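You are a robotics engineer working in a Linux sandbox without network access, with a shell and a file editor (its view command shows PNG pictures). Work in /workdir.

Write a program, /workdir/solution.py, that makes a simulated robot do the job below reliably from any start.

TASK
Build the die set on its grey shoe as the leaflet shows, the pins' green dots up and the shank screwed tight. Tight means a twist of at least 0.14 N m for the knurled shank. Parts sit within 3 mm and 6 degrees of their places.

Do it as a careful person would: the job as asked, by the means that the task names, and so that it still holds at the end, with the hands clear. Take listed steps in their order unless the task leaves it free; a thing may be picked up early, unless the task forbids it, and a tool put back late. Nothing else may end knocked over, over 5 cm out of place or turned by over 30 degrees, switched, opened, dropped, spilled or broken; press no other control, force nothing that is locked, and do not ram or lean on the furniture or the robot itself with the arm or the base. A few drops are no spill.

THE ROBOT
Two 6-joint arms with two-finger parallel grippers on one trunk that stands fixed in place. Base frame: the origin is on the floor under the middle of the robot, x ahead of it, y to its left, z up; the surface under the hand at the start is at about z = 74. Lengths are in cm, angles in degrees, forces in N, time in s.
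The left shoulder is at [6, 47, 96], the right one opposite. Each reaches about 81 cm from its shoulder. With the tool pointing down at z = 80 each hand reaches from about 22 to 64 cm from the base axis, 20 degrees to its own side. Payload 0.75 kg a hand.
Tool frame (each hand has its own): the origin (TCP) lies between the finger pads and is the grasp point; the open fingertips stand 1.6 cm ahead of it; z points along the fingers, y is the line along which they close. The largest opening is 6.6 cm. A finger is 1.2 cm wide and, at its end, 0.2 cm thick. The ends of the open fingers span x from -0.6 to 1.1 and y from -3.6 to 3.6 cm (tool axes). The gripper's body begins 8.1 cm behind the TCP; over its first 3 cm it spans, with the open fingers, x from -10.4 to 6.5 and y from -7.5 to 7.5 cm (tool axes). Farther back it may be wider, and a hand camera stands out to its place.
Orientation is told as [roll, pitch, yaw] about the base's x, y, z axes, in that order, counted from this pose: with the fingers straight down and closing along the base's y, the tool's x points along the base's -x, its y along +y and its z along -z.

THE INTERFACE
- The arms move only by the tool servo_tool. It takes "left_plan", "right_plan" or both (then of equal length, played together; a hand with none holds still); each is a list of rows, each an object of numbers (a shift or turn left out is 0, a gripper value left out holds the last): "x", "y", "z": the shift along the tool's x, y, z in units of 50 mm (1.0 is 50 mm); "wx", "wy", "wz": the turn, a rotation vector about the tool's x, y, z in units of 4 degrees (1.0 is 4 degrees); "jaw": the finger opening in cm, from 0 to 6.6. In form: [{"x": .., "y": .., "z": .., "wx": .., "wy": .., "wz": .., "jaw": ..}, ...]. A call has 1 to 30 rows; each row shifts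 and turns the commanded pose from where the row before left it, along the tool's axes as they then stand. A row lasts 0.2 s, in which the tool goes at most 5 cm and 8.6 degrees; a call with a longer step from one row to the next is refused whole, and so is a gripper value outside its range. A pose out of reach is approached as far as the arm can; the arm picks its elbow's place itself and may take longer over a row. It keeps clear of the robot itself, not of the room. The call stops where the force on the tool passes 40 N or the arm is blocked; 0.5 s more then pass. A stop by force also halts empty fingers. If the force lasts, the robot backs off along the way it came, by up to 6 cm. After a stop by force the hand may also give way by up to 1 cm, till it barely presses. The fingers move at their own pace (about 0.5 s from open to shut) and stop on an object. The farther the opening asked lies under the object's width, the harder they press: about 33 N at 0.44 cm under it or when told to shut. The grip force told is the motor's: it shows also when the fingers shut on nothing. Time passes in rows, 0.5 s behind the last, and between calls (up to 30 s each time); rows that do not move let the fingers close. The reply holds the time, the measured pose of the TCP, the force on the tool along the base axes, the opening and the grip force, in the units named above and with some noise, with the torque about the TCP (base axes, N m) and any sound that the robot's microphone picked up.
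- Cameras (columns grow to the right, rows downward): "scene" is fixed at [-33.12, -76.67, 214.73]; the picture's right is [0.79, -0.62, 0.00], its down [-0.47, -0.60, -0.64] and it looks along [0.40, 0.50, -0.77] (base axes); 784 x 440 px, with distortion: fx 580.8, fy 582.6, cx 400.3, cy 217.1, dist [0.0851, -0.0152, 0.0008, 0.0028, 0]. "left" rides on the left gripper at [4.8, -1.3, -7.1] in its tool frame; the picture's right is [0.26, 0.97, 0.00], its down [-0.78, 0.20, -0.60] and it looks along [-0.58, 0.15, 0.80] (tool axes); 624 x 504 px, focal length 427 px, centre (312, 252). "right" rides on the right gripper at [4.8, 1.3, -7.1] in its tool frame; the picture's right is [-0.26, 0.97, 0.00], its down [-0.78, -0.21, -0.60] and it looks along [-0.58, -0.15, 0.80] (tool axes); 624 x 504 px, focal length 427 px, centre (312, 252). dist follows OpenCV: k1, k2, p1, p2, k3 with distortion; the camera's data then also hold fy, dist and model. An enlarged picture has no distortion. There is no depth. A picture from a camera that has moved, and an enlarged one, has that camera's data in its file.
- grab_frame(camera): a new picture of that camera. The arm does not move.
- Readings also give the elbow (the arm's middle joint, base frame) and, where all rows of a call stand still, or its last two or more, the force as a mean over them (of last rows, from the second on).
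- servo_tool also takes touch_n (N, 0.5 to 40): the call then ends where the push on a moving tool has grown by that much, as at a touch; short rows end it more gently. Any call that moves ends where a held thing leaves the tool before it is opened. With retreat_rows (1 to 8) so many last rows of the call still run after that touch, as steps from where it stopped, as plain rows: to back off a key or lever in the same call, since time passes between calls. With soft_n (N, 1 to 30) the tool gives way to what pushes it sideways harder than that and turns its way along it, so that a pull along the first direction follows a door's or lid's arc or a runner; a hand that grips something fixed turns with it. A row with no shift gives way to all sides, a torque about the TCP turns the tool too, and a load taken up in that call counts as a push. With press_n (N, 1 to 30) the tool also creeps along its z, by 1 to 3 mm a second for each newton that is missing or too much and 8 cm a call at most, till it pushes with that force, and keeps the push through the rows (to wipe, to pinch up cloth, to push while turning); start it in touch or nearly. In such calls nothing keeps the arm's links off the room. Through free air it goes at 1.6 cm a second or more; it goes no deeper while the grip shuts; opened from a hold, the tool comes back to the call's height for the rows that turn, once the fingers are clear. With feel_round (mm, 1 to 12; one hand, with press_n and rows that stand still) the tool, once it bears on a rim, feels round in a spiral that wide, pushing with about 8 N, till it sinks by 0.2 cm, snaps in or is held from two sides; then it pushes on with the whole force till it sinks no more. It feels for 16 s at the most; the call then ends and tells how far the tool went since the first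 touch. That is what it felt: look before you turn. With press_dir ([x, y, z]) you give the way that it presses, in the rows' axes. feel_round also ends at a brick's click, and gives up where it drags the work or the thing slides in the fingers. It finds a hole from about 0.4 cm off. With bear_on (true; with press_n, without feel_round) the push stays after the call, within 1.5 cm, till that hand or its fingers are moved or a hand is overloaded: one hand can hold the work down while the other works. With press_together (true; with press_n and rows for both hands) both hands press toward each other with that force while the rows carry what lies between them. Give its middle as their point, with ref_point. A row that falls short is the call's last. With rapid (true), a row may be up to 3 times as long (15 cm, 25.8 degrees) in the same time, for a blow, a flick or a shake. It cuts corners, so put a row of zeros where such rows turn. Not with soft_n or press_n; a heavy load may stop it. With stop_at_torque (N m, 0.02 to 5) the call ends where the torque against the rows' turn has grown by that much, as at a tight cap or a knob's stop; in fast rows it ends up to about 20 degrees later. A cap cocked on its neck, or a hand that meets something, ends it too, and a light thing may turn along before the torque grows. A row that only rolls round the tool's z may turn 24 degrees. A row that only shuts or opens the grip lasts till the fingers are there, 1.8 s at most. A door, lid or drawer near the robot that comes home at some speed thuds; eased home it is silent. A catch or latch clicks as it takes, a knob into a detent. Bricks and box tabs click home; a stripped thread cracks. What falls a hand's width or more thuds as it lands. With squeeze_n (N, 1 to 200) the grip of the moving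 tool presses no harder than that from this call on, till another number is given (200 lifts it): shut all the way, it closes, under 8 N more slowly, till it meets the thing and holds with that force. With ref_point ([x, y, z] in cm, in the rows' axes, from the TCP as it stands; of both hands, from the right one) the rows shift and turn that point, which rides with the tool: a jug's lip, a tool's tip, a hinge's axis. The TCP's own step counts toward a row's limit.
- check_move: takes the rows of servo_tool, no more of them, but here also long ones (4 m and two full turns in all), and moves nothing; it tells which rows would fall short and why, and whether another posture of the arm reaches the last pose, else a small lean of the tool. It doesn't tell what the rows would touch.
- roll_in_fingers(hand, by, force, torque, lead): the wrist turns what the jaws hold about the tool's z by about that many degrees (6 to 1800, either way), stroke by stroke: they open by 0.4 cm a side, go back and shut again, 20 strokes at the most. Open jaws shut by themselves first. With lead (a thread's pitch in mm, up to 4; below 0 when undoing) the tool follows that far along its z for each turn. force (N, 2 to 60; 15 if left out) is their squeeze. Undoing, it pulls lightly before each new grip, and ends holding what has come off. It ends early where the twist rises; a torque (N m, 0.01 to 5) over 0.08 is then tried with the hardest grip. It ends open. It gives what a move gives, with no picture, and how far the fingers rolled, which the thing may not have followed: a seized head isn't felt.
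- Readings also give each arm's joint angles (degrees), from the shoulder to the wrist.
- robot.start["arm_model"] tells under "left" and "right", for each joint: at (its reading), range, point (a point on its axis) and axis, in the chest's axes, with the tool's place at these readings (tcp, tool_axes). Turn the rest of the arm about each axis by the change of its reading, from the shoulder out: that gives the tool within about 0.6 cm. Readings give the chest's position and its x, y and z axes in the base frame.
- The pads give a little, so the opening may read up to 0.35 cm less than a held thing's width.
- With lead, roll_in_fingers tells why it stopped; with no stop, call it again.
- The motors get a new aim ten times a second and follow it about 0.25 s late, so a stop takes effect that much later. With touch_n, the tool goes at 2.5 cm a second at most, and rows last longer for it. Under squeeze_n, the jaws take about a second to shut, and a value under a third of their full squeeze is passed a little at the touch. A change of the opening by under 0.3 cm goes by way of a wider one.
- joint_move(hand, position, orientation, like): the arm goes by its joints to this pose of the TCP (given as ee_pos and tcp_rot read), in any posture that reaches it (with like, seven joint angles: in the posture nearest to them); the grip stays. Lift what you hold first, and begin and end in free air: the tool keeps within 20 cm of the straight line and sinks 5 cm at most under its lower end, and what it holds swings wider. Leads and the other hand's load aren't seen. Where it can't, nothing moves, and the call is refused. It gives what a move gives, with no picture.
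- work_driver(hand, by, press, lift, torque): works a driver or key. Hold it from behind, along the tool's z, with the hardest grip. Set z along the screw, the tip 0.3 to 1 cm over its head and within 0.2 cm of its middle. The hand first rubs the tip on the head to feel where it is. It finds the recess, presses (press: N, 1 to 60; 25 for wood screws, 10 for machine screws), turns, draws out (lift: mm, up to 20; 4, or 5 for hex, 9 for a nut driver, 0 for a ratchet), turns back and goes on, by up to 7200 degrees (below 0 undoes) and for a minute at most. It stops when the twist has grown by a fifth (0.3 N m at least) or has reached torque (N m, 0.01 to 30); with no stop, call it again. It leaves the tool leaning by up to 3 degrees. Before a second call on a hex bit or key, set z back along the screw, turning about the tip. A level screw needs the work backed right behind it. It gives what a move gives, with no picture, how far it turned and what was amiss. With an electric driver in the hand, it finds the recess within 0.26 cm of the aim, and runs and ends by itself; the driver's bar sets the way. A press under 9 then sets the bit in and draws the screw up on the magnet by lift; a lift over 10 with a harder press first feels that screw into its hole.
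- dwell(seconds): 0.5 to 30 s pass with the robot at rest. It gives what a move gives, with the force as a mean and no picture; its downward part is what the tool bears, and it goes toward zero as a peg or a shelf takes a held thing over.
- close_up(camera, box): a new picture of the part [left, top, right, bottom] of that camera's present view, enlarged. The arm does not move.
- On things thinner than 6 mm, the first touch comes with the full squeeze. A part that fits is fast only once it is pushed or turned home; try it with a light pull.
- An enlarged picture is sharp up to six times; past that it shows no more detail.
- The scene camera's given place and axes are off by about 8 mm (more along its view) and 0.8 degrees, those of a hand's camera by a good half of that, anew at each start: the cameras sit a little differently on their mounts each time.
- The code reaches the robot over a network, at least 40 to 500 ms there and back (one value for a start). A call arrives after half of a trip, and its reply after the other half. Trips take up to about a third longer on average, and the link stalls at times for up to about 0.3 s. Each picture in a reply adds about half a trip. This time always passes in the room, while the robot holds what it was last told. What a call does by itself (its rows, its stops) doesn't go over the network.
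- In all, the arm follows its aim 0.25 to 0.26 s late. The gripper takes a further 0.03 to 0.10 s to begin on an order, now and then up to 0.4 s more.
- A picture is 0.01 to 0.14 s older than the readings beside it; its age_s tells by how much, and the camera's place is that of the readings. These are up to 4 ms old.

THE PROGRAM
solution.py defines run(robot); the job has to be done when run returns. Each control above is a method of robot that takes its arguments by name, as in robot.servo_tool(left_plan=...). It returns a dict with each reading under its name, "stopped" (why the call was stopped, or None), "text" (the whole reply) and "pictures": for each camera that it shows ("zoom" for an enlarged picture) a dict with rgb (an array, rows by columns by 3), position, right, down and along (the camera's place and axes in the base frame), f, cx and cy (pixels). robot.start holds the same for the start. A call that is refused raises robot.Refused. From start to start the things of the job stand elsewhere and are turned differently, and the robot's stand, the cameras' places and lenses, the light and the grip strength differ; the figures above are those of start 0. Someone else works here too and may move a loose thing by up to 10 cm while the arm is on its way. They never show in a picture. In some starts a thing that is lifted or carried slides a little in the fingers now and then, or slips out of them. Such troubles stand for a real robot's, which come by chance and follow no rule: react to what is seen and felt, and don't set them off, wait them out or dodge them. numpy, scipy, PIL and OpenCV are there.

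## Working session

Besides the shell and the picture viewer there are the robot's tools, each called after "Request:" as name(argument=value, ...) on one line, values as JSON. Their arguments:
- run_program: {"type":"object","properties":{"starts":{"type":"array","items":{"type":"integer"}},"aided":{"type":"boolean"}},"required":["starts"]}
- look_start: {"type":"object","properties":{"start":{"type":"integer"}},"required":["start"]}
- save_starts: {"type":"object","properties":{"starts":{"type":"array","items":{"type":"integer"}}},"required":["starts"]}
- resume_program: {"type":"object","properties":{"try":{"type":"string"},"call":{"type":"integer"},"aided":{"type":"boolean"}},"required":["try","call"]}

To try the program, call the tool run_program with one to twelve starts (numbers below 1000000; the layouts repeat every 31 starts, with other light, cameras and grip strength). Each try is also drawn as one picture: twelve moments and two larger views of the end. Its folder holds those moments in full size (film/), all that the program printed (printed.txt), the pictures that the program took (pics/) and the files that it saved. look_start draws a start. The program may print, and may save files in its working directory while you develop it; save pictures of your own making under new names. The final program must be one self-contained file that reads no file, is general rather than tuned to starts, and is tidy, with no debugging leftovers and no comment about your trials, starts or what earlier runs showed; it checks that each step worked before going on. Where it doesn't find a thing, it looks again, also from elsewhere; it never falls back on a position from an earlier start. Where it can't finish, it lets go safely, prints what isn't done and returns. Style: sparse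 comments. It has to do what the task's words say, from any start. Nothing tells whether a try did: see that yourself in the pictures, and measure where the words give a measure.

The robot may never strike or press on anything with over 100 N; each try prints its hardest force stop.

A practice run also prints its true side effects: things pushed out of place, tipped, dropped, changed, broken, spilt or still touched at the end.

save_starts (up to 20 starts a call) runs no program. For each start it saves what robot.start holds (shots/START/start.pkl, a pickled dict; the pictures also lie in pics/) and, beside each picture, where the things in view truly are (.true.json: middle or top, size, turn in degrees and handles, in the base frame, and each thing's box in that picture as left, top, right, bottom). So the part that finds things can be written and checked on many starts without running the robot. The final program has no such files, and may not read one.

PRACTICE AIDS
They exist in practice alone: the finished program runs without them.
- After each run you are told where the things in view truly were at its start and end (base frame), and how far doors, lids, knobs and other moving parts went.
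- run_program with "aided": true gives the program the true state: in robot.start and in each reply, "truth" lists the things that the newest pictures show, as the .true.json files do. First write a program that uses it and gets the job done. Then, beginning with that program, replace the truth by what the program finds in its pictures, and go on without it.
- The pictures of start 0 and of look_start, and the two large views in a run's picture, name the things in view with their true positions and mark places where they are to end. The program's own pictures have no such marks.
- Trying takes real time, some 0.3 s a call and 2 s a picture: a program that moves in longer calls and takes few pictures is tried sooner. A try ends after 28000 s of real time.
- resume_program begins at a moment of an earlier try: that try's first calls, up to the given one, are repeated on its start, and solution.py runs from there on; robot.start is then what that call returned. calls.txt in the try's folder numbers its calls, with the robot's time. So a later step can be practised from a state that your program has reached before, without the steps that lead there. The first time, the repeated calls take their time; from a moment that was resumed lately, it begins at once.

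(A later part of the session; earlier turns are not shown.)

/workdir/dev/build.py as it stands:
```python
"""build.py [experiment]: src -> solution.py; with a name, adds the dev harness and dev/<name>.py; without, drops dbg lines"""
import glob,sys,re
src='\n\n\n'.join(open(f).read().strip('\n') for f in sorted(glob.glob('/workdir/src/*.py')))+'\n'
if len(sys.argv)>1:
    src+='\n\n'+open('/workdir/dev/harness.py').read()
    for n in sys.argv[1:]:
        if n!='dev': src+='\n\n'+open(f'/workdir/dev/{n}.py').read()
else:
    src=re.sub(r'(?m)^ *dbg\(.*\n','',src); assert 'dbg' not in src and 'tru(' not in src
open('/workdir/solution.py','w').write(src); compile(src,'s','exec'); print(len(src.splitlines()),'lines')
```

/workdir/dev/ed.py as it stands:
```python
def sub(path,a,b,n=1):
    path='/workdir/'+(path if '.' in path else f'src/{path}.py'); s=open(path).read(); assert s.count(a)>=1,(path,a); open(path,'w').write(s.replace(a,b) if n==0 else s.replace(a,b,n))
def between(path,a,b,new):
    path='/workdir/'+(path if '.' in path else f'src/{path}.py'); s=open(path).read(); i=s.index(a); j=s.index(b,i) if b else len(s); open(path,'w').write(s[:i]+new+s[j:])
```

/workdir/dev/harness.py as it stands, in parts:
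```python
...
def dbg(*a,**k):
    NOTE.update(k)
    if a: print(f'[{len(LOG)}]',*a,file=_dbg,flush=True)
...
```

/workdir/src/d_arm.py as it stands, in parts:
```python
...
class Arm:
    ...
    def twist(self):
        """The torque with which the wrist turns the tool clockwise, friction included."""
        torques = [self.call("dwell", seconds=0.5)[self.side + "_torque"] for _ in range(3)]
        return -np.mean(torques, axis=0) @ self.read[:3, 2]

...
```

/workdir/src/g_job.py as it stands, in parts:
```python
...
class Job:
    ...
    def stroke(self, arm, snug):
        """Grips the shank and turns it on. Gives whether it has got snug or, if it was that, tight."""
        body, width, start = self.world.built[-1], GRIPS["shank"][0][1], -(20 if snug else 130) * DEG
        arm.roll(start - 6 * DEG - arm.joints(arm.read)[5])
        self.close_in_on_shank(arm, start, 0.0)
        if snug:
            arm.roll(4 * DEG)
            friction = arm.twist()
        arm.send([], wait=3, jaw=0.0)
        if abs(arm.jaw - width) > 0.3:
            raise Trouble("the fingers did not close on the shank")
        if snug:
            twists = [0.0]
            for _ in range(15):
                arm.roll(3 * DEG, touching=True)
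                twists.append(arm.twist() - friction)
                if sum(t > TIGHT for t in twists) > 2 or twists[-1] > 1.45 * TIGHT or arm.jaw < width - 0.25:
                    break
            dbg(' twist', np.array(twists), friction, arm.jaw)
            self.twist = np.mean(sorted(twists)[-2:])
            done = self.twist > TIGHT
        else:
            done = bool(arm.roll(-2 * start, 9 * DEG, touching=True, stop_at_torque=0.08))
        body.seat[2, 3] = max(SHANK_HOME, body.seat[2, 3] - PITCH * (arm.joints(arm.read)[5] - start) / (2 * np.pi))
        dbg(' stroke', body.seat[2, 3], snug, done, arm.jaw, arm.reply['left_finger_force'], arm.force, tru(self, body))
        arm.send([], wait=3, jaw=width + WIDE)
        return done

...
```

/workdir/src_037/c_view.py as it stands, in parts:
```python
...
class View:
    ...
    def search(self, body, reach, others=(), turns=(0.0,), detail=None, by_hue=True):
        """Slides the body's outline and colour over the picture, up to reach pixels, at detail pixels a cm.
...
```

```bash
cd /workdir; cp -r src src_038; dev/s 038 "" 10 | grep -v strained | cut -c1-100; for s in 323 324; do grep -B3 "passed its limit" runs/038_start$s/dbg.txt | cut -c1-130; done; grep -h twist runs/038_*/dbg.txt | sed -E 's/([0-9]\.[0-9]{2})[0-9]+/\1/g' | cut -c1-110
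```

```text
## 038_start310 [722]  screwed ([46.8, 10.5, 83.2], [80.7, 85.6], 0, 56.0)
[93] SLID post [-0.05 -0.07 -0.64 0.13 -0.23 -0.] 1.05
[181] home 1 0.02 0.29 7.9 ([46.8, 4.9, 78.1], [74.5, 81.7], 1, 138.0)
[237] home 1 0.09 0.14 1.4 ([46.8, 16.1, 78.1], [74.5, 81.7], 1, -56.0)
[314] home 1 0.03 0.39 11.3 ([46.7, 16.1, 77.6], [76.5, 78.7], 0, -122.0)
[358] home 1 0.05 0.33 8.0 ([46.7, 5.0, 79.7], [78.7, 80.7], 0, 96.0)
[403] STOPPED stopped in row 1 (right hand): the held thing left the tool; the commanded pose is now
[403] TROUBLE the plate has slipped out of the hand
[421] SLID plate [0.02 -0.02 -0.5 0.31 0.02 -0.17] 0.89
[480] TROUBLE the punch has slipped out of the hand
[510] SLID punch [-0.29 0.17 0.17 -0.43 -0.55 -0.1] 0.82
## 038_start320 [575]  screwed ([41.8, 15.5, 83.2], [80.7, 85.6], 0, -126.0)
[154] home 1 0.02 0.11 10.1 ([41.8, 9.9, 78.1], [74.5, 81.7], 0, -24.0)
[323] SLID plate [0.01 -0.03 -0.54 -5.16 2.95 0.54] 0.55
[327] SLID plate [-0.11 -0.16 0.24 0.19 -0.62 0.11] 0.74
[334] SLID plate [0.1 0.17 -0.26 0.01 0.83 -0.08] 0.98
[446] SLID punch [-0.01 0.01 -0.01 3.28 3.82 0.1] 0.85
## 038_start321 [576]  screwed ([41.8, 15.5, 83.2], [80.7, 85.6], 0, 69.0)
[151] home 2 0.04 0.94 4.4 ([41.8, 9.9, 78.1], [74.5, 81.7], 0, 79.0)
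[232] home 4 0.01 0.47 11.9 ([41.8, 21.1, 78.1], [74.5, 81.7], 0, -97.0)
## 038_start322 [526]  screwed ([41.8, 15.5, 83.2], [80.7, 85.6], 0, 66.0)
[170] home 1 0.09 0.50 7.3 ([41.9, 21.1, 78.1], [74.5, 81.7], 1, -40.0)
[400] SLID punch [-0.03 0.03 0.05 3.42 4.13 0.03] 0.94
[419] SLID shank [-0.12 0.1 0.25 -0.77 -0.44 -0.01] 1.07
## 038_start323 [577]  screwed ([41.8, 10.5, 83.2], [80.7, 85.6], 0, 147.0)
[185] home 4 0.04 0.54 7.2 ([41.8, 4.9, 78.1], [74.5, 81.7], 0, -133.0)
[253] home 1 0.03 0.34 6.6 ([41.8, 4.8, 77.6], [76.5, 78.7], 0, 0.0)
[375] STOPPED stopped in row 3 (right hand): the force on the tool passed its limit at 40 N (the rea
## 038_start324 [627]  screwed ([51.8, 10.5, 83.2], [80.7, 85.6], 0, 150.0)
[123] STOPPED stopped in row 3 (left hand): the force on the tool passed its limit at 40 N (the read
[146] home 1 0.02 0.27 9.7 ([51.8, 4.9, 78.1], [74.5, 81.7], 0, -154.0)
[286] home 1 0.08 0.91 0.3 ([51.8, 4.8, 79.7], [78.7, 80.7], 0, 39.0)
[445] SLID punch [-0.03 0.02 0.02 3.26 3.97 -0.03] 0.81
## 038_start325 [475]  screwed ([41.8, 15.5, 83.2], [80.7, 85.6], 0, 21.0)
[288] SLID plate [0. -0.22 0.17 -0.23 0.05 -0.16] 0.86
## 038_start326 [525]  screwed ([41.8, 15.5, 83.2], [80.7, 85.6], 0, -45.0)
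[125] home 1 0.07 0.14 7.3 ([41.8, 9.9, 78.1], [74.5, 81.7], 0, 148.0)
[216] SLID spring [-0.04 0.04 0.05 3.32 4.14 -0.] 0.96
[228] home 1 0.00 0.16 7.0 ([41.9, 21.1, 77.6], [76.5, 78.7], 0, 109.0)
[268] TROUBLE the bush is not where it was
## 038_start327 [568]  screwed ([36.8, 10.5, 83.2], [80.7, 85.6], 0, -10.0)
[108] home 2 0.13 1.42 4.1 ([32.0, 10.5, 77.1], [75.4, 78.8], 3, -54.0)
[213] TROUBLE the spring is not where it was
[260] home 1 0.15 1.81 5.1 ([36.8, 16.1, 77.8], [76.4, 79.2], 7, 13.0)
[371] SLID plate [0. -0.08 -0.42 0.65 0.24 0.22] 0.83
## 038_start328 [591]  screwed ([41.8, 15.5, 83.2], [80.7, 85.6], 0, -53.0)
[151] home 1 0.01 0.96 7.8 ([41.8, 9.9, 78.1], [74.5, 81.7], 0, 108.0)
## 038_start329 [613]  screwed ([46.8, 10.5, 83.2], [80.7, 85.6], 0, 30.0)
[178] home 4 0.03 0.36 7.6 ([46.8, 4.9, 78.1], [74.5, 81.7], 0, 89.0)
[220] home 1 0.05 1.04 1.0 ([46.8, 16.1, 78.1], [74.5, 81.7], 1, 82.0)
## 038_start330 [555]  screwed ([41.8, 15.6, 83.2], [80.7, 85.6], 0, 141.0)
[137] home 1 0.00 0.30 2.6 ([41.8, 10.0, 78.1], [74.5, 81.8], 1, 91.0)
[191] home 2 0.04 0.11 7.7 ([41.8, 21.1, 78.1], [74.5, 81.7], 0, 106.0)
[324] TROUBLE the plate is not where it was
[364] PIC right 0.3s plate:0.75/0.91 | absent []
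[367] PIC right 0.3s plate:0.77/0.85 | absent []
[374] PIC right 0.3s plate:0.65/0.90 | absent []
[375] STOPPED stopped in row 3 (right hand): the force on the tool passed its limit at 40 N (the readings are from after the stop)
[111] PIC left 0.2s pin:0.61/0.87 | absent []
[113] PIC left 0.2s pin:0.59/0.84 | absent []
[122] PIC left 0.3s pin:0.73/0.94 | absent []
[123] STOPPED stopped in row 3 (left hand): the force on the tool passed its limit at 40 N (the readings are from after the stop);
[718]  twist [0.   0.1  0.17 0.17 0.12 0.16 0.21 0.27 0.25] 0.02 3.45
[571]  twist [0.   0.03 0.04 0.12 0.18 0.18 0.17 0.22 0.23 0.22] 0.07 3.45
[572]  twist [0.   0.13 0.09 0.05 0.32] -0.02 3.44
[522]  twist [0.   0.14 0.06 0.08 0.23 0.22 0.32] 0.07 3.49
[573]  twist [0.   0.11 0.19 0.2  0.22 0.24 0.26] 0.01 3.5
[623]  twist [0.   0.12 0.21 0.17 0.13 0.17 0.24 0.28] -0.00 3.5
[471]  twist [0.   0.21 0.27 0.29] -0.01 3.52
[521]  twist [0.   0.09 0.13 0.17 0.18 0.2  0.21 0.21 0.23] 0.04 3.54
[564]  twist [0.   0.19 0.3 ] -0.02 3.54
[587]  twist [0.   0.03 0.18 0.22 0.19 0.23 0.24] 0.03 3.44
[609]  twist [0.   0.18 0.23 0.26 0.27] -0.03 3.55
[551]  twist [0.   0.09 0.14 0.16 0.23 0.31] -0.02 3.56
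```

```bash
cd /workdir; python3 - <<'E'
import glob,re
for r in sorted(glob.glob('runs/03[68]_*')):
    L=open(r+'/dbg.txt').read().splitlines(); S=[l for l in L if ' stroke ' in l or ' screwed' in l]
    yaw=[float(re.findall(r'(-?[\d.]+)\)$',l)[0]) for l in S]; f=S[-2].split()[6]
    tw=[l for l in L if 'twist' in l][-1]; a=re.search(r'twist \[(.*)\] (\S+)',tw); raw=max(map(float,a[1].split()))+float(a[2])
    print(r[-3:],'grip',f,'strokes',len(S)-1,'turns',[round((a-b)%360) for a,b in zip(yaw,yaw[1:])][-3:],'total',round(sum((a-b)%360 for a,b in zip(yaw,yaw[1:]))),'raw',round(raw,2))
E
grep -A42 "===== pin" runs/038_start323/dbg.txt | grep -v PIC | head -26 | cut -c1-110
```

```text
210 grip 32.6 strokes 7 turns [259, 135, 8] total 1440 raw 0.25
211 grip 32.2 strokes 7 turns [259, 131, 10] total 1436 raw 0.3
212 grip 33.1 strokes 7 turns [260, 141, 13] total 1454 raw 0.27
213 grip 33.5 strokes 7 turns [259, 167, 16] total 1479 raw 0.27
214 grip 32.2 strokes 7 turns [259, 126, 13] total 1438 raw 0.3
310 grip 26.0 strokes 7 turns [259, 183, 16] total 1497 raw 0.29
320 grip 25.8 strokes 7 turns [259, 145, 16] total 1456 raw 0.3
321 grip 23.3 strokes 7 turns [259, 140, 2] total 1438 raw 0.3
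322 grip 23.1 strokes 7 turns [260, 196, 7] total 1499 raw 0.39
323 grip 32.5 strokes 7 turns [259, 147, 9] total 1452 raw 0.28
324 grip 27.3 strokes 7 turns [261, 143, 10] total 1449 raw 0.27
325 grip 32.8 strokes 7 turns [260, 153, 7] total 1457 raw 0.28
326 grip 27.3 strokes 7 turns [259, 126, 19] total 1441 raw 0.28
327 grip 32.8 strokes 7 turns [260, 130, 5] total 1433 raw 0.28
328 grip 20.9 strokes 7 turns [259, 129, 13] total 1439 raw 0.27
329 grip 25.1 strokes 7 turns [260, 143, 10] total 1450 raw 0.24
330 grip 25.8 strokes 7 turns [261, 180, 12] total 1489 raw 0.28
[108] ===== pin right 16  0.0 [50.02 -4.65] 0 -> [42.67  4.64 74.48] 0 26
[136]  entry [-0.09  0.02  2.2 ] [0.07 0.23] -1.7
[137]   sink 0 None [-0.13 -0.06  2.03] [-0.   0.5] 4.1
[138]   sink 1.5 None [-0.13 -0.06  2.03] [0.13 0.87] 8.6
[139]   sink 3 None [-0.12 -0.07  2.01] [0.24 1.6 ] 11.3
[146]  entry [-0.16  0.12  2.46] [0.01 0.09] -3.1
[147]   sink 0 None [-0.04  0.16  2.05] [-0.26  0.02] 4.0
[148]   sink 1.5 None [-0.03  0.18  2.04] [-0.23 -0.11] 11.1
[149]   sink 3 None [-0.03  0.17  2.04] [-0.18 -0.04] 12.4
[158]  entry [0.02 0.   2.24] [-0.03  0.04] -4.8
[159]   sink 0 None [0.12 0.04 2.08] [-0.34  0.12] 0.2
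[160]   sink 1.5 None [0.11 0.01 2.01] [-0.42  0.16] 4.1
[161]   sink 3 None [ 0.11 -0.03  2.  ] [-0.37  0.24] 6.7
[169]  entry [-0.14  0.15  2.17] [ 0.05 -0.06] -0.6
[170]   sink 0 None [-0.14  0.21  2.05] [-0.   -0.15] 4.5
[171]   sink 1.5 None [-0.13  0.21  2.04] [-0.02 -0.13] 10.4
[172]   sink 3 None [-0.11  0.2   2.04] [-0.05  0.  ] 11.2
[178]  entry [-0.09 -0.07  2.45] [-0.01 -0.01] -2.4
[179]   sink 0 None [ 0.04 -0.09  2.01] [-0.15 -0.05] 1.4
[180]   sink 1.5 None [ 0.18 -0.12  1.64] [-0.33  0.04] 2.0
[181]   sink 0 0.0 [ 0.16 -0.09  1.15] [-0.33  0.04] 0.7
[182]   sink 0 0.0 [ 0.11 -0.05  0.33] [-0.21  0.06] 2.8
[183]   sink 0 0.0 [ 0.02 -0.01  0.05] [-0.05 -0.05] 2.8
[184]   sink 2.0 None [0.01 0.01 0.05] [ 0.08 -0.02] 7.2
[185]  home 4 0.045854804096777 0.544389343141806 7.2 ([41.8, 4.9, 78.1], [74.5, 81.7], 0, -133.0)
[189]  sits True [ 0.05 -0.05  0.01] 0.1 1.53 ([41.8, 4.9, 78.1], [74.5, 81.7], 0, -133.0)
```

```bash
cd /workdir/dev; python3 - <<'E'
from ed import *
sub('g_job','friction = arm.twist()','friction = max(0.03, arm.twist())')
E
cd /workdir; python3 dev/build.py x_drop
```

```text
2074 lines
```

Request:
run_program(starts=[331,332,333,334,335,336,337,338,339,340], aided=true)

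```text
start 331: the program ran to its end; ended at 1779 s after 918 calls; force stops 0; side effects: none; picture: runs/039_start331/film.png
truly, at the start (base frame, cm): passed pin middle [47.1, 34.6, 77.6], turned -79.0 degrees; die spring middle [33.3, 23.4, 75.1], turned -68.0 degrees; guide bush middle [36.2, -2.1, 75.0], turned -32.0 degrees; passed pin middle [39.5, 44.2, 77.6], turned -61.0 degrees; die spring middle [55.8, 15.4, 75.1], turned -47.0 degrees; guide bush middle [40.5, 35.3, 75.0], turned 14.0 degrees; die button middle [28.3, 3.6, 78.1], turned -112.0 degrees; stop post middle [23.9, -7.6, 78.6], turned -112.0 degrees; top plate middle [45.1, -16.0, 75.1], turned 8.0 degrees; round punch middle [30.0, -26.4, 76.4], turned -124.0 degrees; knurled shank middle [26.9, -17.4, 76.4], turned 42.0 degrees; die shoe middle [40.1, 10.5, 75.2], turned -90.0 degrees; punch holder middle [26.1, -2.0, 76.0], turned -112.0 degrees; leaflet middle [70.5, 7.1, 87.3], turned -91.0 degrees
truly, at the end (base frame, cm): passed pin middle [41.8, 4.9, 78.1], turned -105.0 degrees; guide bush middle [41.8, 4.9, 79.7], turned -22.0 degrees; passed pin middle [41.9, 16.1, 78.1], turned -103.0 degrees; die spring middle [41.9, 4.9, 77.6], turned -63.0 degrees; guide bush middle [41.9, 16.1, 79.7], turned -1.0 degrees; stop post middle [37.0, 10.5, 77.1], turned -88.0 degrees; top plate middle [41.8, 10.5, 80.4], turned -91.0 degrees; knurled shank middle [41.8, 10.5, 83.2], turned 66.0 degrees; spool carton middle [30.6, -50.5, 75.6], turned -87.0 degrees; card box left inner wall middle [36.6, -62.6, 74.1], turned to 0.0 degrees (shut 90.0, open 0.0); card box left wall top middle [36.6, -66.0, 74.1], turned to 0.0 degrees (shut 90.0, open 0.0); card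 box left front ear middle [26.9, -70.0, 74.1], turned to 0.0 degrees (shut 90.0, open 0.0); card box left outer wall middle [36.6, -69.5, 74.1], turned to 0.0 degrees (shut 90.0, open 0.0)
truly, parts that move: card box left inner wall turns from 90 (shut) to 0 (open) degrees: 0 at the start, 0 to 0 on the way, 0 at the end; card box left wall top turns from 90 (shut) to 0 (open) degrees: 0 at the start, 0 to 0 on the way, 0 at the end; card box left front ear turns from 90 (shut) to 0 (open) degrees: 0 at the start, 0 to 0 on the way, 0 at the end; card box left outer wall turns from 90 (shut) to 0 (open) degrees: 0 at the start, 0 to 0 on the way, 0 at the end
Setback: the post has slipped out of the hand.
Setback: the post has slipped out of the hand.
Setback: the pin has slipped out of the hand.
Setback: the pin has slid in the fingers.
Setback: the punch has slipped out of the hand.
Setback: the shank has slipped out of the hand.
The die set is built, and its shank is tightened with 0.28 N m.

start 332: the program ran to its end; ended at 1177 s after 472 calls; force stops 1, the hardest at 40 N; side effects: none; picture: runs/039_start332/film.png
truly, at the start (base frame, cm): passed pin middle [50.2, -1.0, 77.6], turned -123.0 degrees; die spring middle [39.2, 41.9, 75.1], turned 92.0 degrees; guide bush middle [31.5, 42.8, 75.0], turned -40.0 degrees; passed pin middle [61.4, 20.2, 77.6], turned 60.0 degrees; die spring middle [39.2, 33.3, 75.1], turned 96.0 degrees; guide bush middle [34.4, 25.0, 75.0], turned -47.0 degrees; die button middle [40.9, -5.2, 78.1], turned -101.0 degrees; stop post middle [38.6, -16.9, 78.6], turned -101.0 degrees; top plate middle [50.5, -15.5, 75.1], turned 77.0 degrees; round punch middle [28.1, -7.5, 76.4], turned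 -25.0 degrees; knurled shank middle [33.0, 14.3, 76.4], turned -142.0 degrees; punch holder middle [39.7, -11.1, 76.0], turned -101.0 degrees; die shoe middle [45.1, 10.5, 75.2], turned -90.0 degrees; leaflet middle [79.2, 8.8, 87.3], turned -94.0 degrees
truly, at the end (base frame, cm): passed pin middle [46.8, 4.9, 78.1], turned -123.0 degrees; die spring middle [46.9, 16.0, 77.6], turned 62.0 degrees; guide bush middle [46.8, 4.9, 79.7], turned -81.0 degrees; passed pin middle [46.8, 16.1, 78.1], turned 10.0 degrees; die spring middle [46.7, 4.9, 77.6], turned 66.0 degrees; guide bush middle [44.1, 10.5, 78.5], turned -66.0 degrees; die button middle [46.8, 10.5, 76.6], turned -91.0 degrees; stop post middle [42.0, 10.5, 77.1], turned -71.0 degrees; top plate middle [50.5, -15.5, 75.1], turned 77.0 degrees; round punch middle [28.1, -7.5, 76.4], turned -25.0 degrees; knurled shank middle [33.0, 14.3, 76.4], turned -142.0 degrees; spool carton middle [35.6, -50.5, 75.6], turned -87.0 degrees; card box left inner wall middle [41.6, -62.6, 74.1], turned to 0.0 degrees (shut 90.0, open 0.0); card box left wall top middle [41.6, -66.0, 74.1], turned to 0.0 degrees (shut 90.0, open 0.0); card box left front ear middle [31.9, -70.0, 74.1], turned to 0.0 degrees (shut 90.0, open 0.0); card box left outer wall middle [41.6, -69.5, 74.1], turned to 0.0 degrees (shut 90.0, open 0.0)
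truly, parts that move: card box left inner wall turns from 90 (shut) to 0 (open) degrees: 0 at the start, 0 to 0 on the way, 0 at the end; card box left wall top turns from 90 (shut) to 0 (open) degrees: 0 at the start, 0 to 0 on the way, 0 at the end; card box left front ear turns from 90 (shut) to 0 (open) degrees: 0 at the start, 0 to 0 on the way, 0 at the end; card box left outer wall turns from 90 (shut) to 0 (open) degrees: 0 at the start, 0 to 0 on the way, 0 at the end
Setback: the pin has slipped out of the hand.
Setback: the bush has slipped out of the hand.
Stopped, as the bush did not get to its place: it or the shoe is not to be found. Not done: bush, plate, punch, shank, tightening the shank.

start 333: the program ran to its end; ended at 1279 s after 697 calls; force stops 0; side effects: none; picture: runs/039_start333/film.png
truly, at the start (base frame, cm): passed pin middle [37.4, -5.4, 77.6], turned -117.0 degrees; die spring middle [55.2, 42.9, 75.1], turned -14.0 degrees; guide bush middle [33.6, 4.0, 75.0], turned 100.0 degrees; passed pin middle [59.0, 2.4, 77.6], turned 134.0 degrees; die spring middle [55.7, 31.3, 75.1], turned 127.0 degrees; guide bush middle [44.1, 37.4, 75.0], turned 113.0 degrees; die button middle [28.0, -8.1, 78.1], turned -83.0 degrees; stop post middle [29.4, -20.0, 78.6], turned -83.0 degrees; top plate middle [49.9, -25.6, 75.1], turned 7.0 degrees; round punch middle [32.2, 15.9, 76.4], turned 96.0 degrees; knurled shank middle [45.0, -4.5, 76.4], turned 140.0 degrees; punch holder middle [28.7, -14.1, 76.0], turned -83.0 degrees; die shoe middle [45.1, 10.5, 75.2], turned -90.0 degrees; spool carton middle [35.6, -50.5, 75.6], turned -87.0 degrees
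truly, at the end (base frame, cm): passed pin middle [46.8, 16.1, 78.1], turned -98.0 degrees; guide bush middle [46.7, 4.9, 79.7], turned 66.0 degrees; passed pin middle [46.8, 4.9, 78.1], turned 120.0 degrees; guide bush middle [46.9, 16.1, 79.7], turned 90.0 degrees; stop post middle [42.0, 10.5, 77.1], turned 85.0 degrees; top plate middle [46.8, 10.5, 80.4], turned 89.0 degrees; knurled shank middle [46.8, 10.5, 83.2], turned 156.0 degrees; spool carton middle [35.6, -50.5, 75.6], turned -87.0 degrees; card box left inner wall middle [41.6, -62.6, 74.1], turned to 0.0 degrees (shut 90.0, open 0.0); card box left wall top middle [41.6, -66.0, 74.1], turned to 0.0 degrees (shut 90.0, open 0.0); card box left front ear middle [31.9, -70.0, 74.1], turned to 0.0 degrees (shut 90.0, open 0.0); punch holder middle [28.7, -14.0, 76.0], turned -83.0 degrees; card box left outer wall middle [41.6, -69.5, 74.1], turned to 0.0 degrees (shut 90.0, open 0.0)
truly, parts that move: card box left inner wall turns from 90 (shut) to 0 (open) degrees: 0 at the start, 0 to 0 on the way, 0 at the end; card box left front ear turns from 90 (shut) to 0 (open) degrees: 0 at the start, 0 to 0 on the way, 0 at the end; card box left wall top turns from 90 (shut) to 0 (open) degrees: 0 at the start, 0 to 0 on the way, 0 at the end; card box left outer wall turns from 90 (shut) to 0 (open) degrees: 0 at the start, 0 to 0 on the way, 0 at the end
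Setback: the button has slipped out of the hand.
Setback: the post has slipped out of the hand.
Setback: the pin has slid in the fingers.
Setback: the pin has slid in the fingers.
Setback: the pin has slid in the fingers.
Setback: the bush is not where it was.
The die set is built, and its shank is tightened with 0.24 N m.

start 334: the program ran to its end; ended at 1013 s after 644 calls; force stops 0; side effects: none; picture: runs/039_start334/film.png
truly, at the start (base frame, cm): passed pin middle [52.8, 19.7, 77.6], turned 154.0 degrees; die spring middle [48.0, -7.0, 75.1], turned 10.0 degrees; guide bush middle [47.8, 39.6, 75.0], turned 16.0 degrees; passed pin middle [36.7, 41.9, 77.6], turned -157.0 degrees; die spring middle [57.5, 27.5, 75.1], turned -158.0 degrees; guide bush middle [38.9, 33.0, 75.0], turned -116.0 degrees; die button middle [39.1, -4.2, 78.1], turned -98.0 degrees; stop post middle [37.3, -16.1, 78.6], turned -98.0 degrees; top plate middle [24.3, 20.2, 75.1], turned -103.0 degrees; round punch middle [46.0, 2.1, 76.4], turned -123.0 degrees; knurled shank middle [60.6, -12.6, 76.4], turned 87.0 degrees; punch holder middle [38.2, -10.2, 76.0], turned -98.0 degrees; die shoe middle [40.1, 15.5, 75.2], turned -90.0 degrees; leaflet middle [73.6, 15.7, 87.3], turned -88.0 degrees
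truly, at the end (base frame, cm): passed pin middle [41.8, 9.9, 78.1], turned 135.0 degrees; guide bush middle [41.8, 9.9, 79.7], turned -24.0 degrees; passed pin middle [41.8, 21.1, 78.1], turned 176.0 degrees; die spring middle [41.8, 9.9, 77.6], turned -167.0 degrees; guide bush middle [41.9, 21.1, 79.7], turned -136.0 degrees; stop post middle [37.0, 15.5, 77.1], turned -1.0 degrees; top plate middle [41.8, 15.5, 80.4], turned -91.0 degrees; knurled shank middle [41.8, 15.5, 83.2], turned 88.0 degrees; spool carton middle [30.6, -45.5, 75.6], turned -87.0 degrees; card box left inner wall middle [36.6, -57.6, 74.1], turned to 0.0 degrees (shut 90.0, open 0.0); card box left wall top middle [36.6, -61.0, 74.1], turned to 0.0 degrees (shut 90.0, open 0.0); card box left front ear middle [26.9, -65.0, 74.1], turned to 0.0 degrees (shut 90.0, open 0.0); card box left outer wall middle [36.6, -64.5, 74.1], turned to 0.0 degrees (shut 90.0, open 0.0); card box left back ear middle [46.3, -65.0, 74.1], turned to 0.0 degrees (shut 90.0, open 0.0)
truly, parts that move: card box left inner wall turns from 90 (shut) to 0 (open) degrees: 0 at the start, 0 to 0 on the way, 0 at the end; card box left back ear turns from 90 (shut) to 0 (open) degrees: 0 at the start, 0 to 0 on the way, 0 at the end; card box left front ear turns from 90 (shut) to 0 (open) degrees: 0 at the start, 0 to 0 on the way, 0 at the end; card box left wall top turns from 90 (shut) to 0 (open) degrees: 0 at the start, 0 to 0 on the way, 0 at the end; card box left outer wall turns from 90 (shut) to 0 (open) degrees: 0 at the start, 0 to 0 on the way, 0 at the end
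Setback: the post has slipped out of the hand.
Setback: the post has slipped out of the hand.
Setback: the shank has slipped out of the hand.
The die set is built, and its shank is tightened with 0.23 N m.

start 335: the program ran to its end; ended at 981 s after 634 calls; force stops 0; side effects: none; picture: runs/039_start335/film.png
truly, at the start (base frame, cm): die spring middle [27.0, 19.9, 75.1], turned -141.0 degrees; guide bush middle [57.4, 35.1, 75.0], turned 6.0 degrees; passed pin middle [28.8, 48.9, 77.6], turned 89.0 degrees; die spring middle [30.3, 37.5, 75.1], turned -42.0 degrees; guide bush middle [48.2, 43.7, 75.0], turned -141.0 degrees; die button middle [31.5, -0.2, 78.1], turned -93.0 degrees; stop post middle [30.9, -12.2, 78.6], turned -93.0 degrees; top plate middle [50.2, -9.6, 75.1], turned -72.0 degrees; round punch middle [58.8, -2.5, 76.4], turned 98.0 degrees; knurled shank middle [24.4, 11.9, 76.4], turned -128.0 degrees; punch holder middle [31.2, -6.2, 76.0], turned -93.0 degrees; die shoe middle [40.1, 15.5, 75.2], turned -90.0 degrees; leaflet middle [72.3, 15.3, 87.3], turned -90.0 degrees
truly, at the end (base frame, cm): passed pin middle [41.8, 9.9, 78.1], turned 91.0 degrees; die spring middle [41.9, 21.0, 77.6], turned -125.0 degrees; guide bush middle [41.7, 9.9, 79.7], turned 6.0 degrees; passed pin middle [41.9, 21.1, 78.1], turned 49.0 degrees; die spring middle [41.8, 9.8, 77.6], turned -72.0 degrees; guide bush middle [41.9, 21.1, 79.7], turned 178.0 degrees; stop post middle [37.0, 15.5, 77.1], turned -70.0 degrees; top plate middle [41.8, 15.5, 80.4], turned -91.0 degrees; knurled shank middle [41.8, 15.5, 83.2], turned -144.0 degrees; spool carton middle [30.6, -45.5, 75.6], turned -87.0 degrees; card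 box left inner wall middle [36.6, -57.6, 74.1], turned to 0.0 degrees (shut 90.0, open 0.0); card box left wall top middle [36.6, -61.0, 74.1], turned to 0.0 degrees (shut 90.0, open 0.0); card box left front ear middle [26.9, -65.0, 74.1], turned to 0.0 degrees (shut 90.0, open 0.0); card box left outer wall middle [36.6, -64.5, 74.1], turned to 0.0 degrees (shut 90.0, open 0.0); card box left back ear middle [46.3, -65.0, 74.1], turned to 0.0 degrees (shut 90.0, open 0.0)
truly, parts that move: card box left inner wall turns from 90 (shut) to 0 (open) degrees: 0 at the start, 0 to 0 on the way, 0 at the end; card box left back ear turns from 90 (shut) to 0 (open) degrees: 0 at the start, 0 to 0 on the way, 0 at the end; card box left wall top turns from 90 (shut) to 0 (open) degrees: 0 at the start, 0 to 0 on the way, 0 at the end; card box left front ear turns from 90 (shut) to 0 (open) degrees: 0 at the start, 0 to 0 on the way, 0 at the end; card box left outer wall turns from 90 (shut) to 0 (open) degrees: 0 at the start, 0 to 0 on the way, 0 at the end
Setback: the button has slipped out of the hand.
Setback: the punch has slipped out of the hand.
The die set is built, and its shank is tightened with 0.27 N m.

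start 336: the program ran to its end; ended at 1324 s after 730 calls; force stops 0; side effects: none; picture: runs/039_start336/film.png
truly, at the start (base frame, cm): passed pin middle [49.3, 33.4, 77.6], turned -166.0 degrees; die spring middle [54.1, -3.0, 75.1], turned 63.0 degrees; guide bush middle [33.2, 28.2, 75.0], turned -103.0 degrees; passed pin middle [63.9, 36.5, 77.6], turned -126.0 degrees; die spring middle [46.5, 39.9, 75.1], turned -69.0 degrees; guide bush middle [55.1, 17.1, 75.0], turned -77.0 degrees; die button middle [34.7, -11.7, 78.1], turned -105.0 degrees; stop post middle [31.6, -23.3, 78.6], turned -105.0 degrees; top plate middle [48.4, -28.8, 75.1], turned -135.0 degrees; round punch middle [44.0, -9.6, 76.4], turned -7.0 degrees; knurled shank middle [53.9, 7.0, 76.4], turned -11.0 degrees; punch holder middle [33.2, -17.5, 76.0], turned -105.0 degrees; die shoe middle [45.1, 10.5, 75.2], turned -90.0 degrees; leaflet middle [73.5, 11.3, 87.3], turned -91.0 degrees
truly, at the end (base frame, cm): passed pin middle [46.9, 16.1, 78.1], turned 172.0 degrees; guide bush middle [46.9, 16.1, 79.7], turned -114.0 degrees; passed pin middle [46.7, 4.9, 78.1], turned -104.0 degrees; guide bush middle [46.7, 4.9, 79.7], turned -92.0 degrees; stop post middle [42.0, 10.5, 77.1], turned -110.0 degrees; top plate middle [46.8, 10.5, 80.4], turned -92.0 degrees; knurled shank middle [46.8, 10.5, 83.2], turned -76.0 degrees; spool carton middle [35.6, -50.5, 75.6], turned -87.0 degrees; card box left inner wall middle [41.6, -62.6, 74.1], turned to 0.0 degrees (shut 90.0, open 0.0); card box left wall top middle [41.6, -66.0, 74.1], turned to 0.0 degrees (shut 90.0, open 0.0); card box left front ear middle [31.9, -70.0, 74.1], turned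 to 0.0 degrees (shut 90.0, open 0.0); punch holder middle [33.1, -17.3, 76.0], turned -104.0 degrees; card box left outer wall middle [41.6, -69.5, 74.1], turned to 0.0 degrees (shut 90.0, open 0.0)
truly, parts that move: card box left inner wall turns from 90 (shut) to 0 (open) degrees: 0 at the start, 0 to 0 on the way, 0 at the end; card box left front ear turns from 90 (shut) to 0 (open) degrees: 0 at the start, 0 to 0 on the way, 0 at the end; card box left wall top turns from 90 (shut) to 0 (open) degrees: 0 at the start, 0 to 0 on the way, 0 at the end; card box left outer wall turns from 90 (shut) to 0 (open) degrees: 0 at the start, 0 to 0 on the way, 0 at the end; card box left back ear turns from 90 (shut) to 0 (open) degrees: 0 at the start, 0 to 0 on the way, 0 at the end
Setback: the post has slipped out of the hand.
Setback: the hand does not get there with the post.
Setback: the shank has slipped out of the hand.
Setback: the shank has slid in the fingers.
The die set is built, and its shank is tightened with 0.26 N m.

start 337: the program ran to its end; ended at 1285 s after 682 calls; force stops 0; side effects: none; picture: runs/039_start337/film.png
truly, at the start (base frame, cm): passed pin middle [36.3, 11.8, 77.6], turned 173.0 degrees; die spring middle [48.6, 27.0, 75.1], turned -167.0 degrees; guide bush middle [37.0, 34.4, 75.0], turned -139.0 degrees; passed pin middle [54.4, 25.6, 77.6], turned 122.0 degrees; die spring middle [30.9, 19.1, 75.1], turned 127.0 degrees; guide bush middle [43.9, 47.5, 75.0], turned -13.0 degrees; die button middle [38.1, -7.9, 78.1], turned -94.0 degrees; stop post middle [37.3, -19.9, 78.6], turned -94.0 degrees; top plate middle [56.6, -22.4, 75.1], turned -73.0 degrees; round punch middle [29.0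, -2.4, 76.4], turned 1.0 degrees; knurled shank middle [38.9, -32.3, 76.4], turned -116.0 degrees; punch holder middle [37.7, -13.9, 76.0], turned -94.0 degrees; die shoe middle [45.1, 10.5, 75.2], turned -90.0 degrees; leaflet middle [69.3, 9.3, 87.3], turned -87.0 degrees
truly, at the end (base frame, cm): passed pin middle [46.9, 16.1, 78.1], turned -176.0 degrees; die spring middle [46.8, 4.9, 77.6], turned 173.0 degrees; guide bush middle [46.9, 16.1, 79.7], turned -159.0 degrees; passed pin middle [46.7, 4.9, 78.1], turned 102.0 degrees; die spring middle [46.9, 16.1, 77.6], turned 136.0 degrees; guide bush middle [46.7, 4.9, 79.7], turned -63.0 degrees; die button middle [46.8, 10.5, 76.6], turned -70.0 degrees; stop post middle [42.0, 10.5, 77.1], turned 34.0 degrees; top plate middle [46.8, 10.5, 80.4], turned -92.0 degrees; knurled shank middle [46.8, 10.5, 83.2], turned 38.0 degrees; spool carton middle [35.6, -50.5, 75.6], turned -87.0 degrees; card box left inner wall middle [41.6, -62.6, 74.1], turned to 0.0 degrees (shut 90.0, open 0.0); card box left front ear middle [31.9, -70.0, 74.1], turned to 0.0 degrees (shut 90.0, open 0.0); card box left wall top middle [41.6, -66.0, 74.1], turned to 0.0 degrees (shut 90.0, open 0.0); card box left outer wall middle [41.6, -69.5, 74.1], turned to 0.0 degrees (shut 90.0, open 0.0)
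truly, parts that move: card box left inner wall turns from 90 (shut) to 0 (open) degrees: 0 at the start, 0 to 0 on the way, 0 at the end; card box left outer wall turns from 90 (shut) to 0 (open) degrees: 0 at the start, 0 to 0 on the way, 0 at the end; card box left front ear turns from 90 (shut) to 0 (open) degrees: 0 at the start, 0 to 0 on the way, 0 at the end; card box left wall top turns from 90 (shut) to 0 (open) degrees: 0 at the start, 0 to 0 on the way, 0 at the end
Setback: the post has slipped out of the hand.
Setback: the shank has slipped out of the hand.
The die set is built, and its shank is tightened with 0.25 N m.

start 338: the program ran to its end; ended at 1082 s after 660 calls; force stops 0; side effects: none; picture: runs/039_start338/film.png
truly, at the start (base frame, cm): passed pin middle [65.0, 24.9, 77.6], turned 83.0 degrees; die spring middle [53.9, 25.4, 75.1], turned -26.0 degrees; guide bush middle [26.4, 10.5, 75.0], turned 79.0 degrees; passed pin middle [55.7, 11.2, 77.6], turned -154.0 degrees; die spring middle [43.1, 32.7, 75.1], turned 87.0 degrees; guide bush middle [44.1, 26.0, 75.0], turned -26.0 degrees; die button middle [34.9, -8.7, 78.1], turned -91.0 degrees; stop post middle [34.7, -20.7, 78.6], turned -91.0 degrees; top plate middle [56.1, -12.9, 75.1], turned -103.0 degrees; round punch middle [44.6, -0.6, 76.4], turned -7.0 degrees; knurled shank middle [55.9, 19.2, 76.4], turned 127.0 degrees; punch holder middle [34.8, -14.7, 76.0], turned -91.0 degrees; die shoe middle [45.1, 10.5, 75.2], turned -90.0 degrees; leaflet middle [80.1, 19.6, 87.3], turned -87.0 degrees
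truly, at the end (base frame, cm): guide bush middle [46.9, 16.1, 79.7], turned 111.0 degrees; passed pin middle [46.8, 16.1, 78.1], turned -154.0 degrees; guide bush middle [46.7, 4.9, 79.7], turned -47.0 degrees; top plate middle [46.8, 10.6, 80.4], turned -92.0 degrees; knurled shank middle [46.8, 10.6, 83.2], turned 108.0 degrees; spool carton middle [35.6, -50.5, 75.6], turned -87.0 degrees; card box left inner wall middle [41.6, -62.6, 74.1], turned to 0.0 degrees (shut 90.0, open 0.0); card box left front ear middle [31.9, -70.0, 74.1], turned to 0.0 degrees (shut 90.0, open 0.0); card box left wall top middle [41.6, -66.0, 74.1], turned to 0.0 degrees (shut 90.0, open 0.0); card box left outer wall middle [41.6, -69.5, 74.1], turned to 0.0 degrees (shut 90.0, open 0.0)
truly, parts that move: card box left inner wall turns from 90 (shut) to 0 (open) degrees: 0 at the start, 0 to 0 on the way, 0 at the end; card box left front ear turns from 90 (shut) to 0 (open) degrees: 0 at the start, 0 to 0 on the way, 0 at the end; card box left wall top turns from 90 (shut) to 0 (open) degrees: 0 at the start, 0 to 0 on the way, 0 at the end; card box left outer wall turns from 90 (shut) to 0 (open) degrees: 0 at the start, 0 to 0 on the way, 0 at the end
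Setback: the post has slipped out of the hand.
Setback: the spring has slipped out of the hand.
Setback: the bush has slipped out of the hand.
Setback: the bush has slipped out of the hand.
Setback: the plate has slipped out of the hand.
The die set is built, and its shank is tightened with 0.22 N m.

start 339: the program ran to its end; ended at 966 s after 614 calls; force stops 0; side effects: none; picture: runs/039_start339/film.png
truly, at the start (base frame, cm): passed pin middle [30.9, 38.2, 77.6], turned -75.0 degrees; die spring middle [52.5, 8.0, 75.1], turned -58.0 degrees; guide bush middle [53.2, 19.9, 75.0], turned 131.0 degrees; passed pin middle [46.0, 35.8, 77.6], turned -145.0 degrees; die spring middle [45.7, 43.2, 75.1], turned 8.0 degrees; guide bush middle [47.6, 28.7, 75.0], turned 112.0 degrees; die button middle [24.8, 0.9, 78.1], turned -84.0 degrees; stop post middle [26.0, -11.1, 78.6], turned -84.0 degrees; top plate middle [47.9, -4.2, 75.1], turned 96.0 degrees; round punch middle [39.0, 3.6, 76.4], turned 53.0 degrees; knurled shank middle [54.2, -19.9, 76.4], turned -165.0 degrees; punch holder middle [25.4, -5.1, 76.0], turned -84.0 degrees; die shoe middle [40.1, 15.5, 75.2], turned -90.0 degrees; leaflet middle [75.6, 11.4, 87.3], turned -91.0 degrees
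truly, at the end (base frame, cm): passed pin middle [41.9, 21.1, 78.1], turned -95.0 degrees; guide bush middle [41.7, 9.9, 79.7], turned 111.0 degrees; passed pin middle [41.7, 9.9, 78.1], turned -175.0 degrees; guide bush middle [41.9, 21.1, 79.7], turned 88.0 degrees; stop post middle [37.0, 15.5, 77.1], turned -60.0 degrees; top plate middle [41.8, 15.5, 80.4], turned 88.0 degrees; knurled shank middle [41.8, 15.5, 83.2], turned -110.0 degrees; spool carton middle [30.6, -45.5, 75.6], turned -87.0 degrees; card box left inner wall middle [36.6, -57.6, 74.1], turned to 0.0 degrees (shut 90.0, open 0.0); card box left wall top middle [36.6, -61.0, 74.1], turned to 0.0 degrees (shut 90.0, open 0.0); card box left front ear middle [26.9, -65.0, 74.1], turned to 0.0 degrees (shut 90.0, open 0.0); card box left outer wall middle [36.6, -64.5, 74.1], turned to 0.0 degrees (shut 90.0, open 0.0); card box left back ear middle [46.3, -65.0, 74.1], turned to 0.0 degrees (shut 90.0, open 0.0)
truly, parts that move: card box left inner wall turns from 90 (shut) to 0 (open) degrees: 0 at the start, 0 to 0 on the way, 0 at the end; card box left wall top turns from 90 (shut) to 0 (open) degrees: 0 at the start, 0 to 0 on the way, 0 at the end; card box left outer wall turns from 90 (shut) to 0 (open) degrees: 0 at the start, 0 to 0 on the way, 0 at the end; card box left back ear turns from 90 (shut) to 0 (open) degrees: 0 at the start, 0 to 0 on the way, 0 at the end; card box left front ear turns from 90 (shut) to 0 (open) degrees: 0 at the start, 0 to 0 on the way, 0 at the end
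Setback: the button has slipped out of the hand.
The die set is built, and its shank is tightened with 0.23 N m.

start 340: the program ran to its end; ended at 1039 s after 665 calls; force stops 0; side effects: none; picture: runs/039_start340/film.png
truly, at the start (base frame, cm): passed pin middle [22.7, 9.8, 77.6], turned -2.0 degrees; die spring middle [23.8, 22.7, 75.1], turned -169.0 degrees; guide bush middle [21.9, 31.3, 75.0], turned 88.0 degrees; passed pin middle [30.8, 42.4, 77.6], turned 137.0 degrees; die spring middle [31.9, 28.2, 75.1], turned -140.0 degrees; guide bush middle [30.3, 18.5, 75.0], turned 145.0 degrees; die button middle [44.6, -4.4, 78.1], turned -110.0 degrees; stop post middle [40.5, -15.6, 78.6], turned -110.0 degrees; top plate middle [53.0, 30.1, 75.1], turned 94.0 degrees; round punch middle [39.3, -25.0, 76.4], turned -2.0 degrees; knurled shank middle [53.5, 7.8, 76.4], turned 10.0 degrees; die shoe middle [40.1, 15.5, 75.2], turned -90.0 degrees; punch holder middle [42.6, -10.0, 76.0], turned -110.0 degrees; leaflet middle [69.8, 28.4, 87.3], turned -96.0 degrees
truly, at the end (base frame, cm): passed pin middle [41.8, 9.9, 78.1], turned -13.0 degrees; guide bush middle [41.9, 21.1, 79.7], turned 80.0 degrees; passed pin middle [41.9, 21.1, 78.1], turned 107.0 degrees; guide bush middle [41.8, 9.9, 79.7], turned 144.0 degrees; stop post middle [37.0, 15.5, 77.1], turned -70.0 degrees; top plate middle [41.8, 15.5, 80.4], turned 89.0 degrees; knurled shank middle [41.8, 15.5, 83.2], turned 13.0 degrees; spool carton middle [30.6, -45.5, 75.6], turned -87.0 degrees; card box left inner wall middle [36.6, -57.6, 74.1], turned to 0.0 degrees (shut 90.0, open 0.0); card box left wall top middle [36.6, -61.0, 74.1], turned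 to 0.0 degrees (shut 90.0, open 0.0); card box left front ear middle [26.9, -65.0, 74.1], turned to 0.0 degrees (shut 90.0, open 0.0); card box left outer wall middle [36.6, -64.5, 74.1], turned to 0.0 degrees (shut 90.0, open 0.0); card box left back ear middle [46.3, -65.0, 74.1], turned to 0.0 degrees (shut 90.0, open 0.0)
truly, parts that move: card box left inner wall turns from 90 (shut) to 0 (open) degrees: 0 at the start, 0 to 0 on the way, 0 at the end; card box left wall top turns from 90 (shut) to 0 (open) degrees: 0 at the start, 0 to 0 on the way, 0 at the end; card box left front ear turns from 90 (shut) to 0 (open) degrees: 0 at the start, 0 to 0 on the way, 0 at the end; card box left outer wall turns from 90 (shut) to 0 (open) degrees: 0 at the start, 0 to 0 on the way, 0 at the end; card box left back ear turns from 90 (shut) to 0 (open) degrees: 0 at the start, 0 to 0 on the way, 0 at the end
Setback: the button has slipped out of the hand.
Setback: the plate has slipped out of the hand.
Setback: the punch has slipped out of the hand.
Setback: the shank has slipped out of the hand.
The die set is built, and its shank is tightened with 0.25 N m.
```

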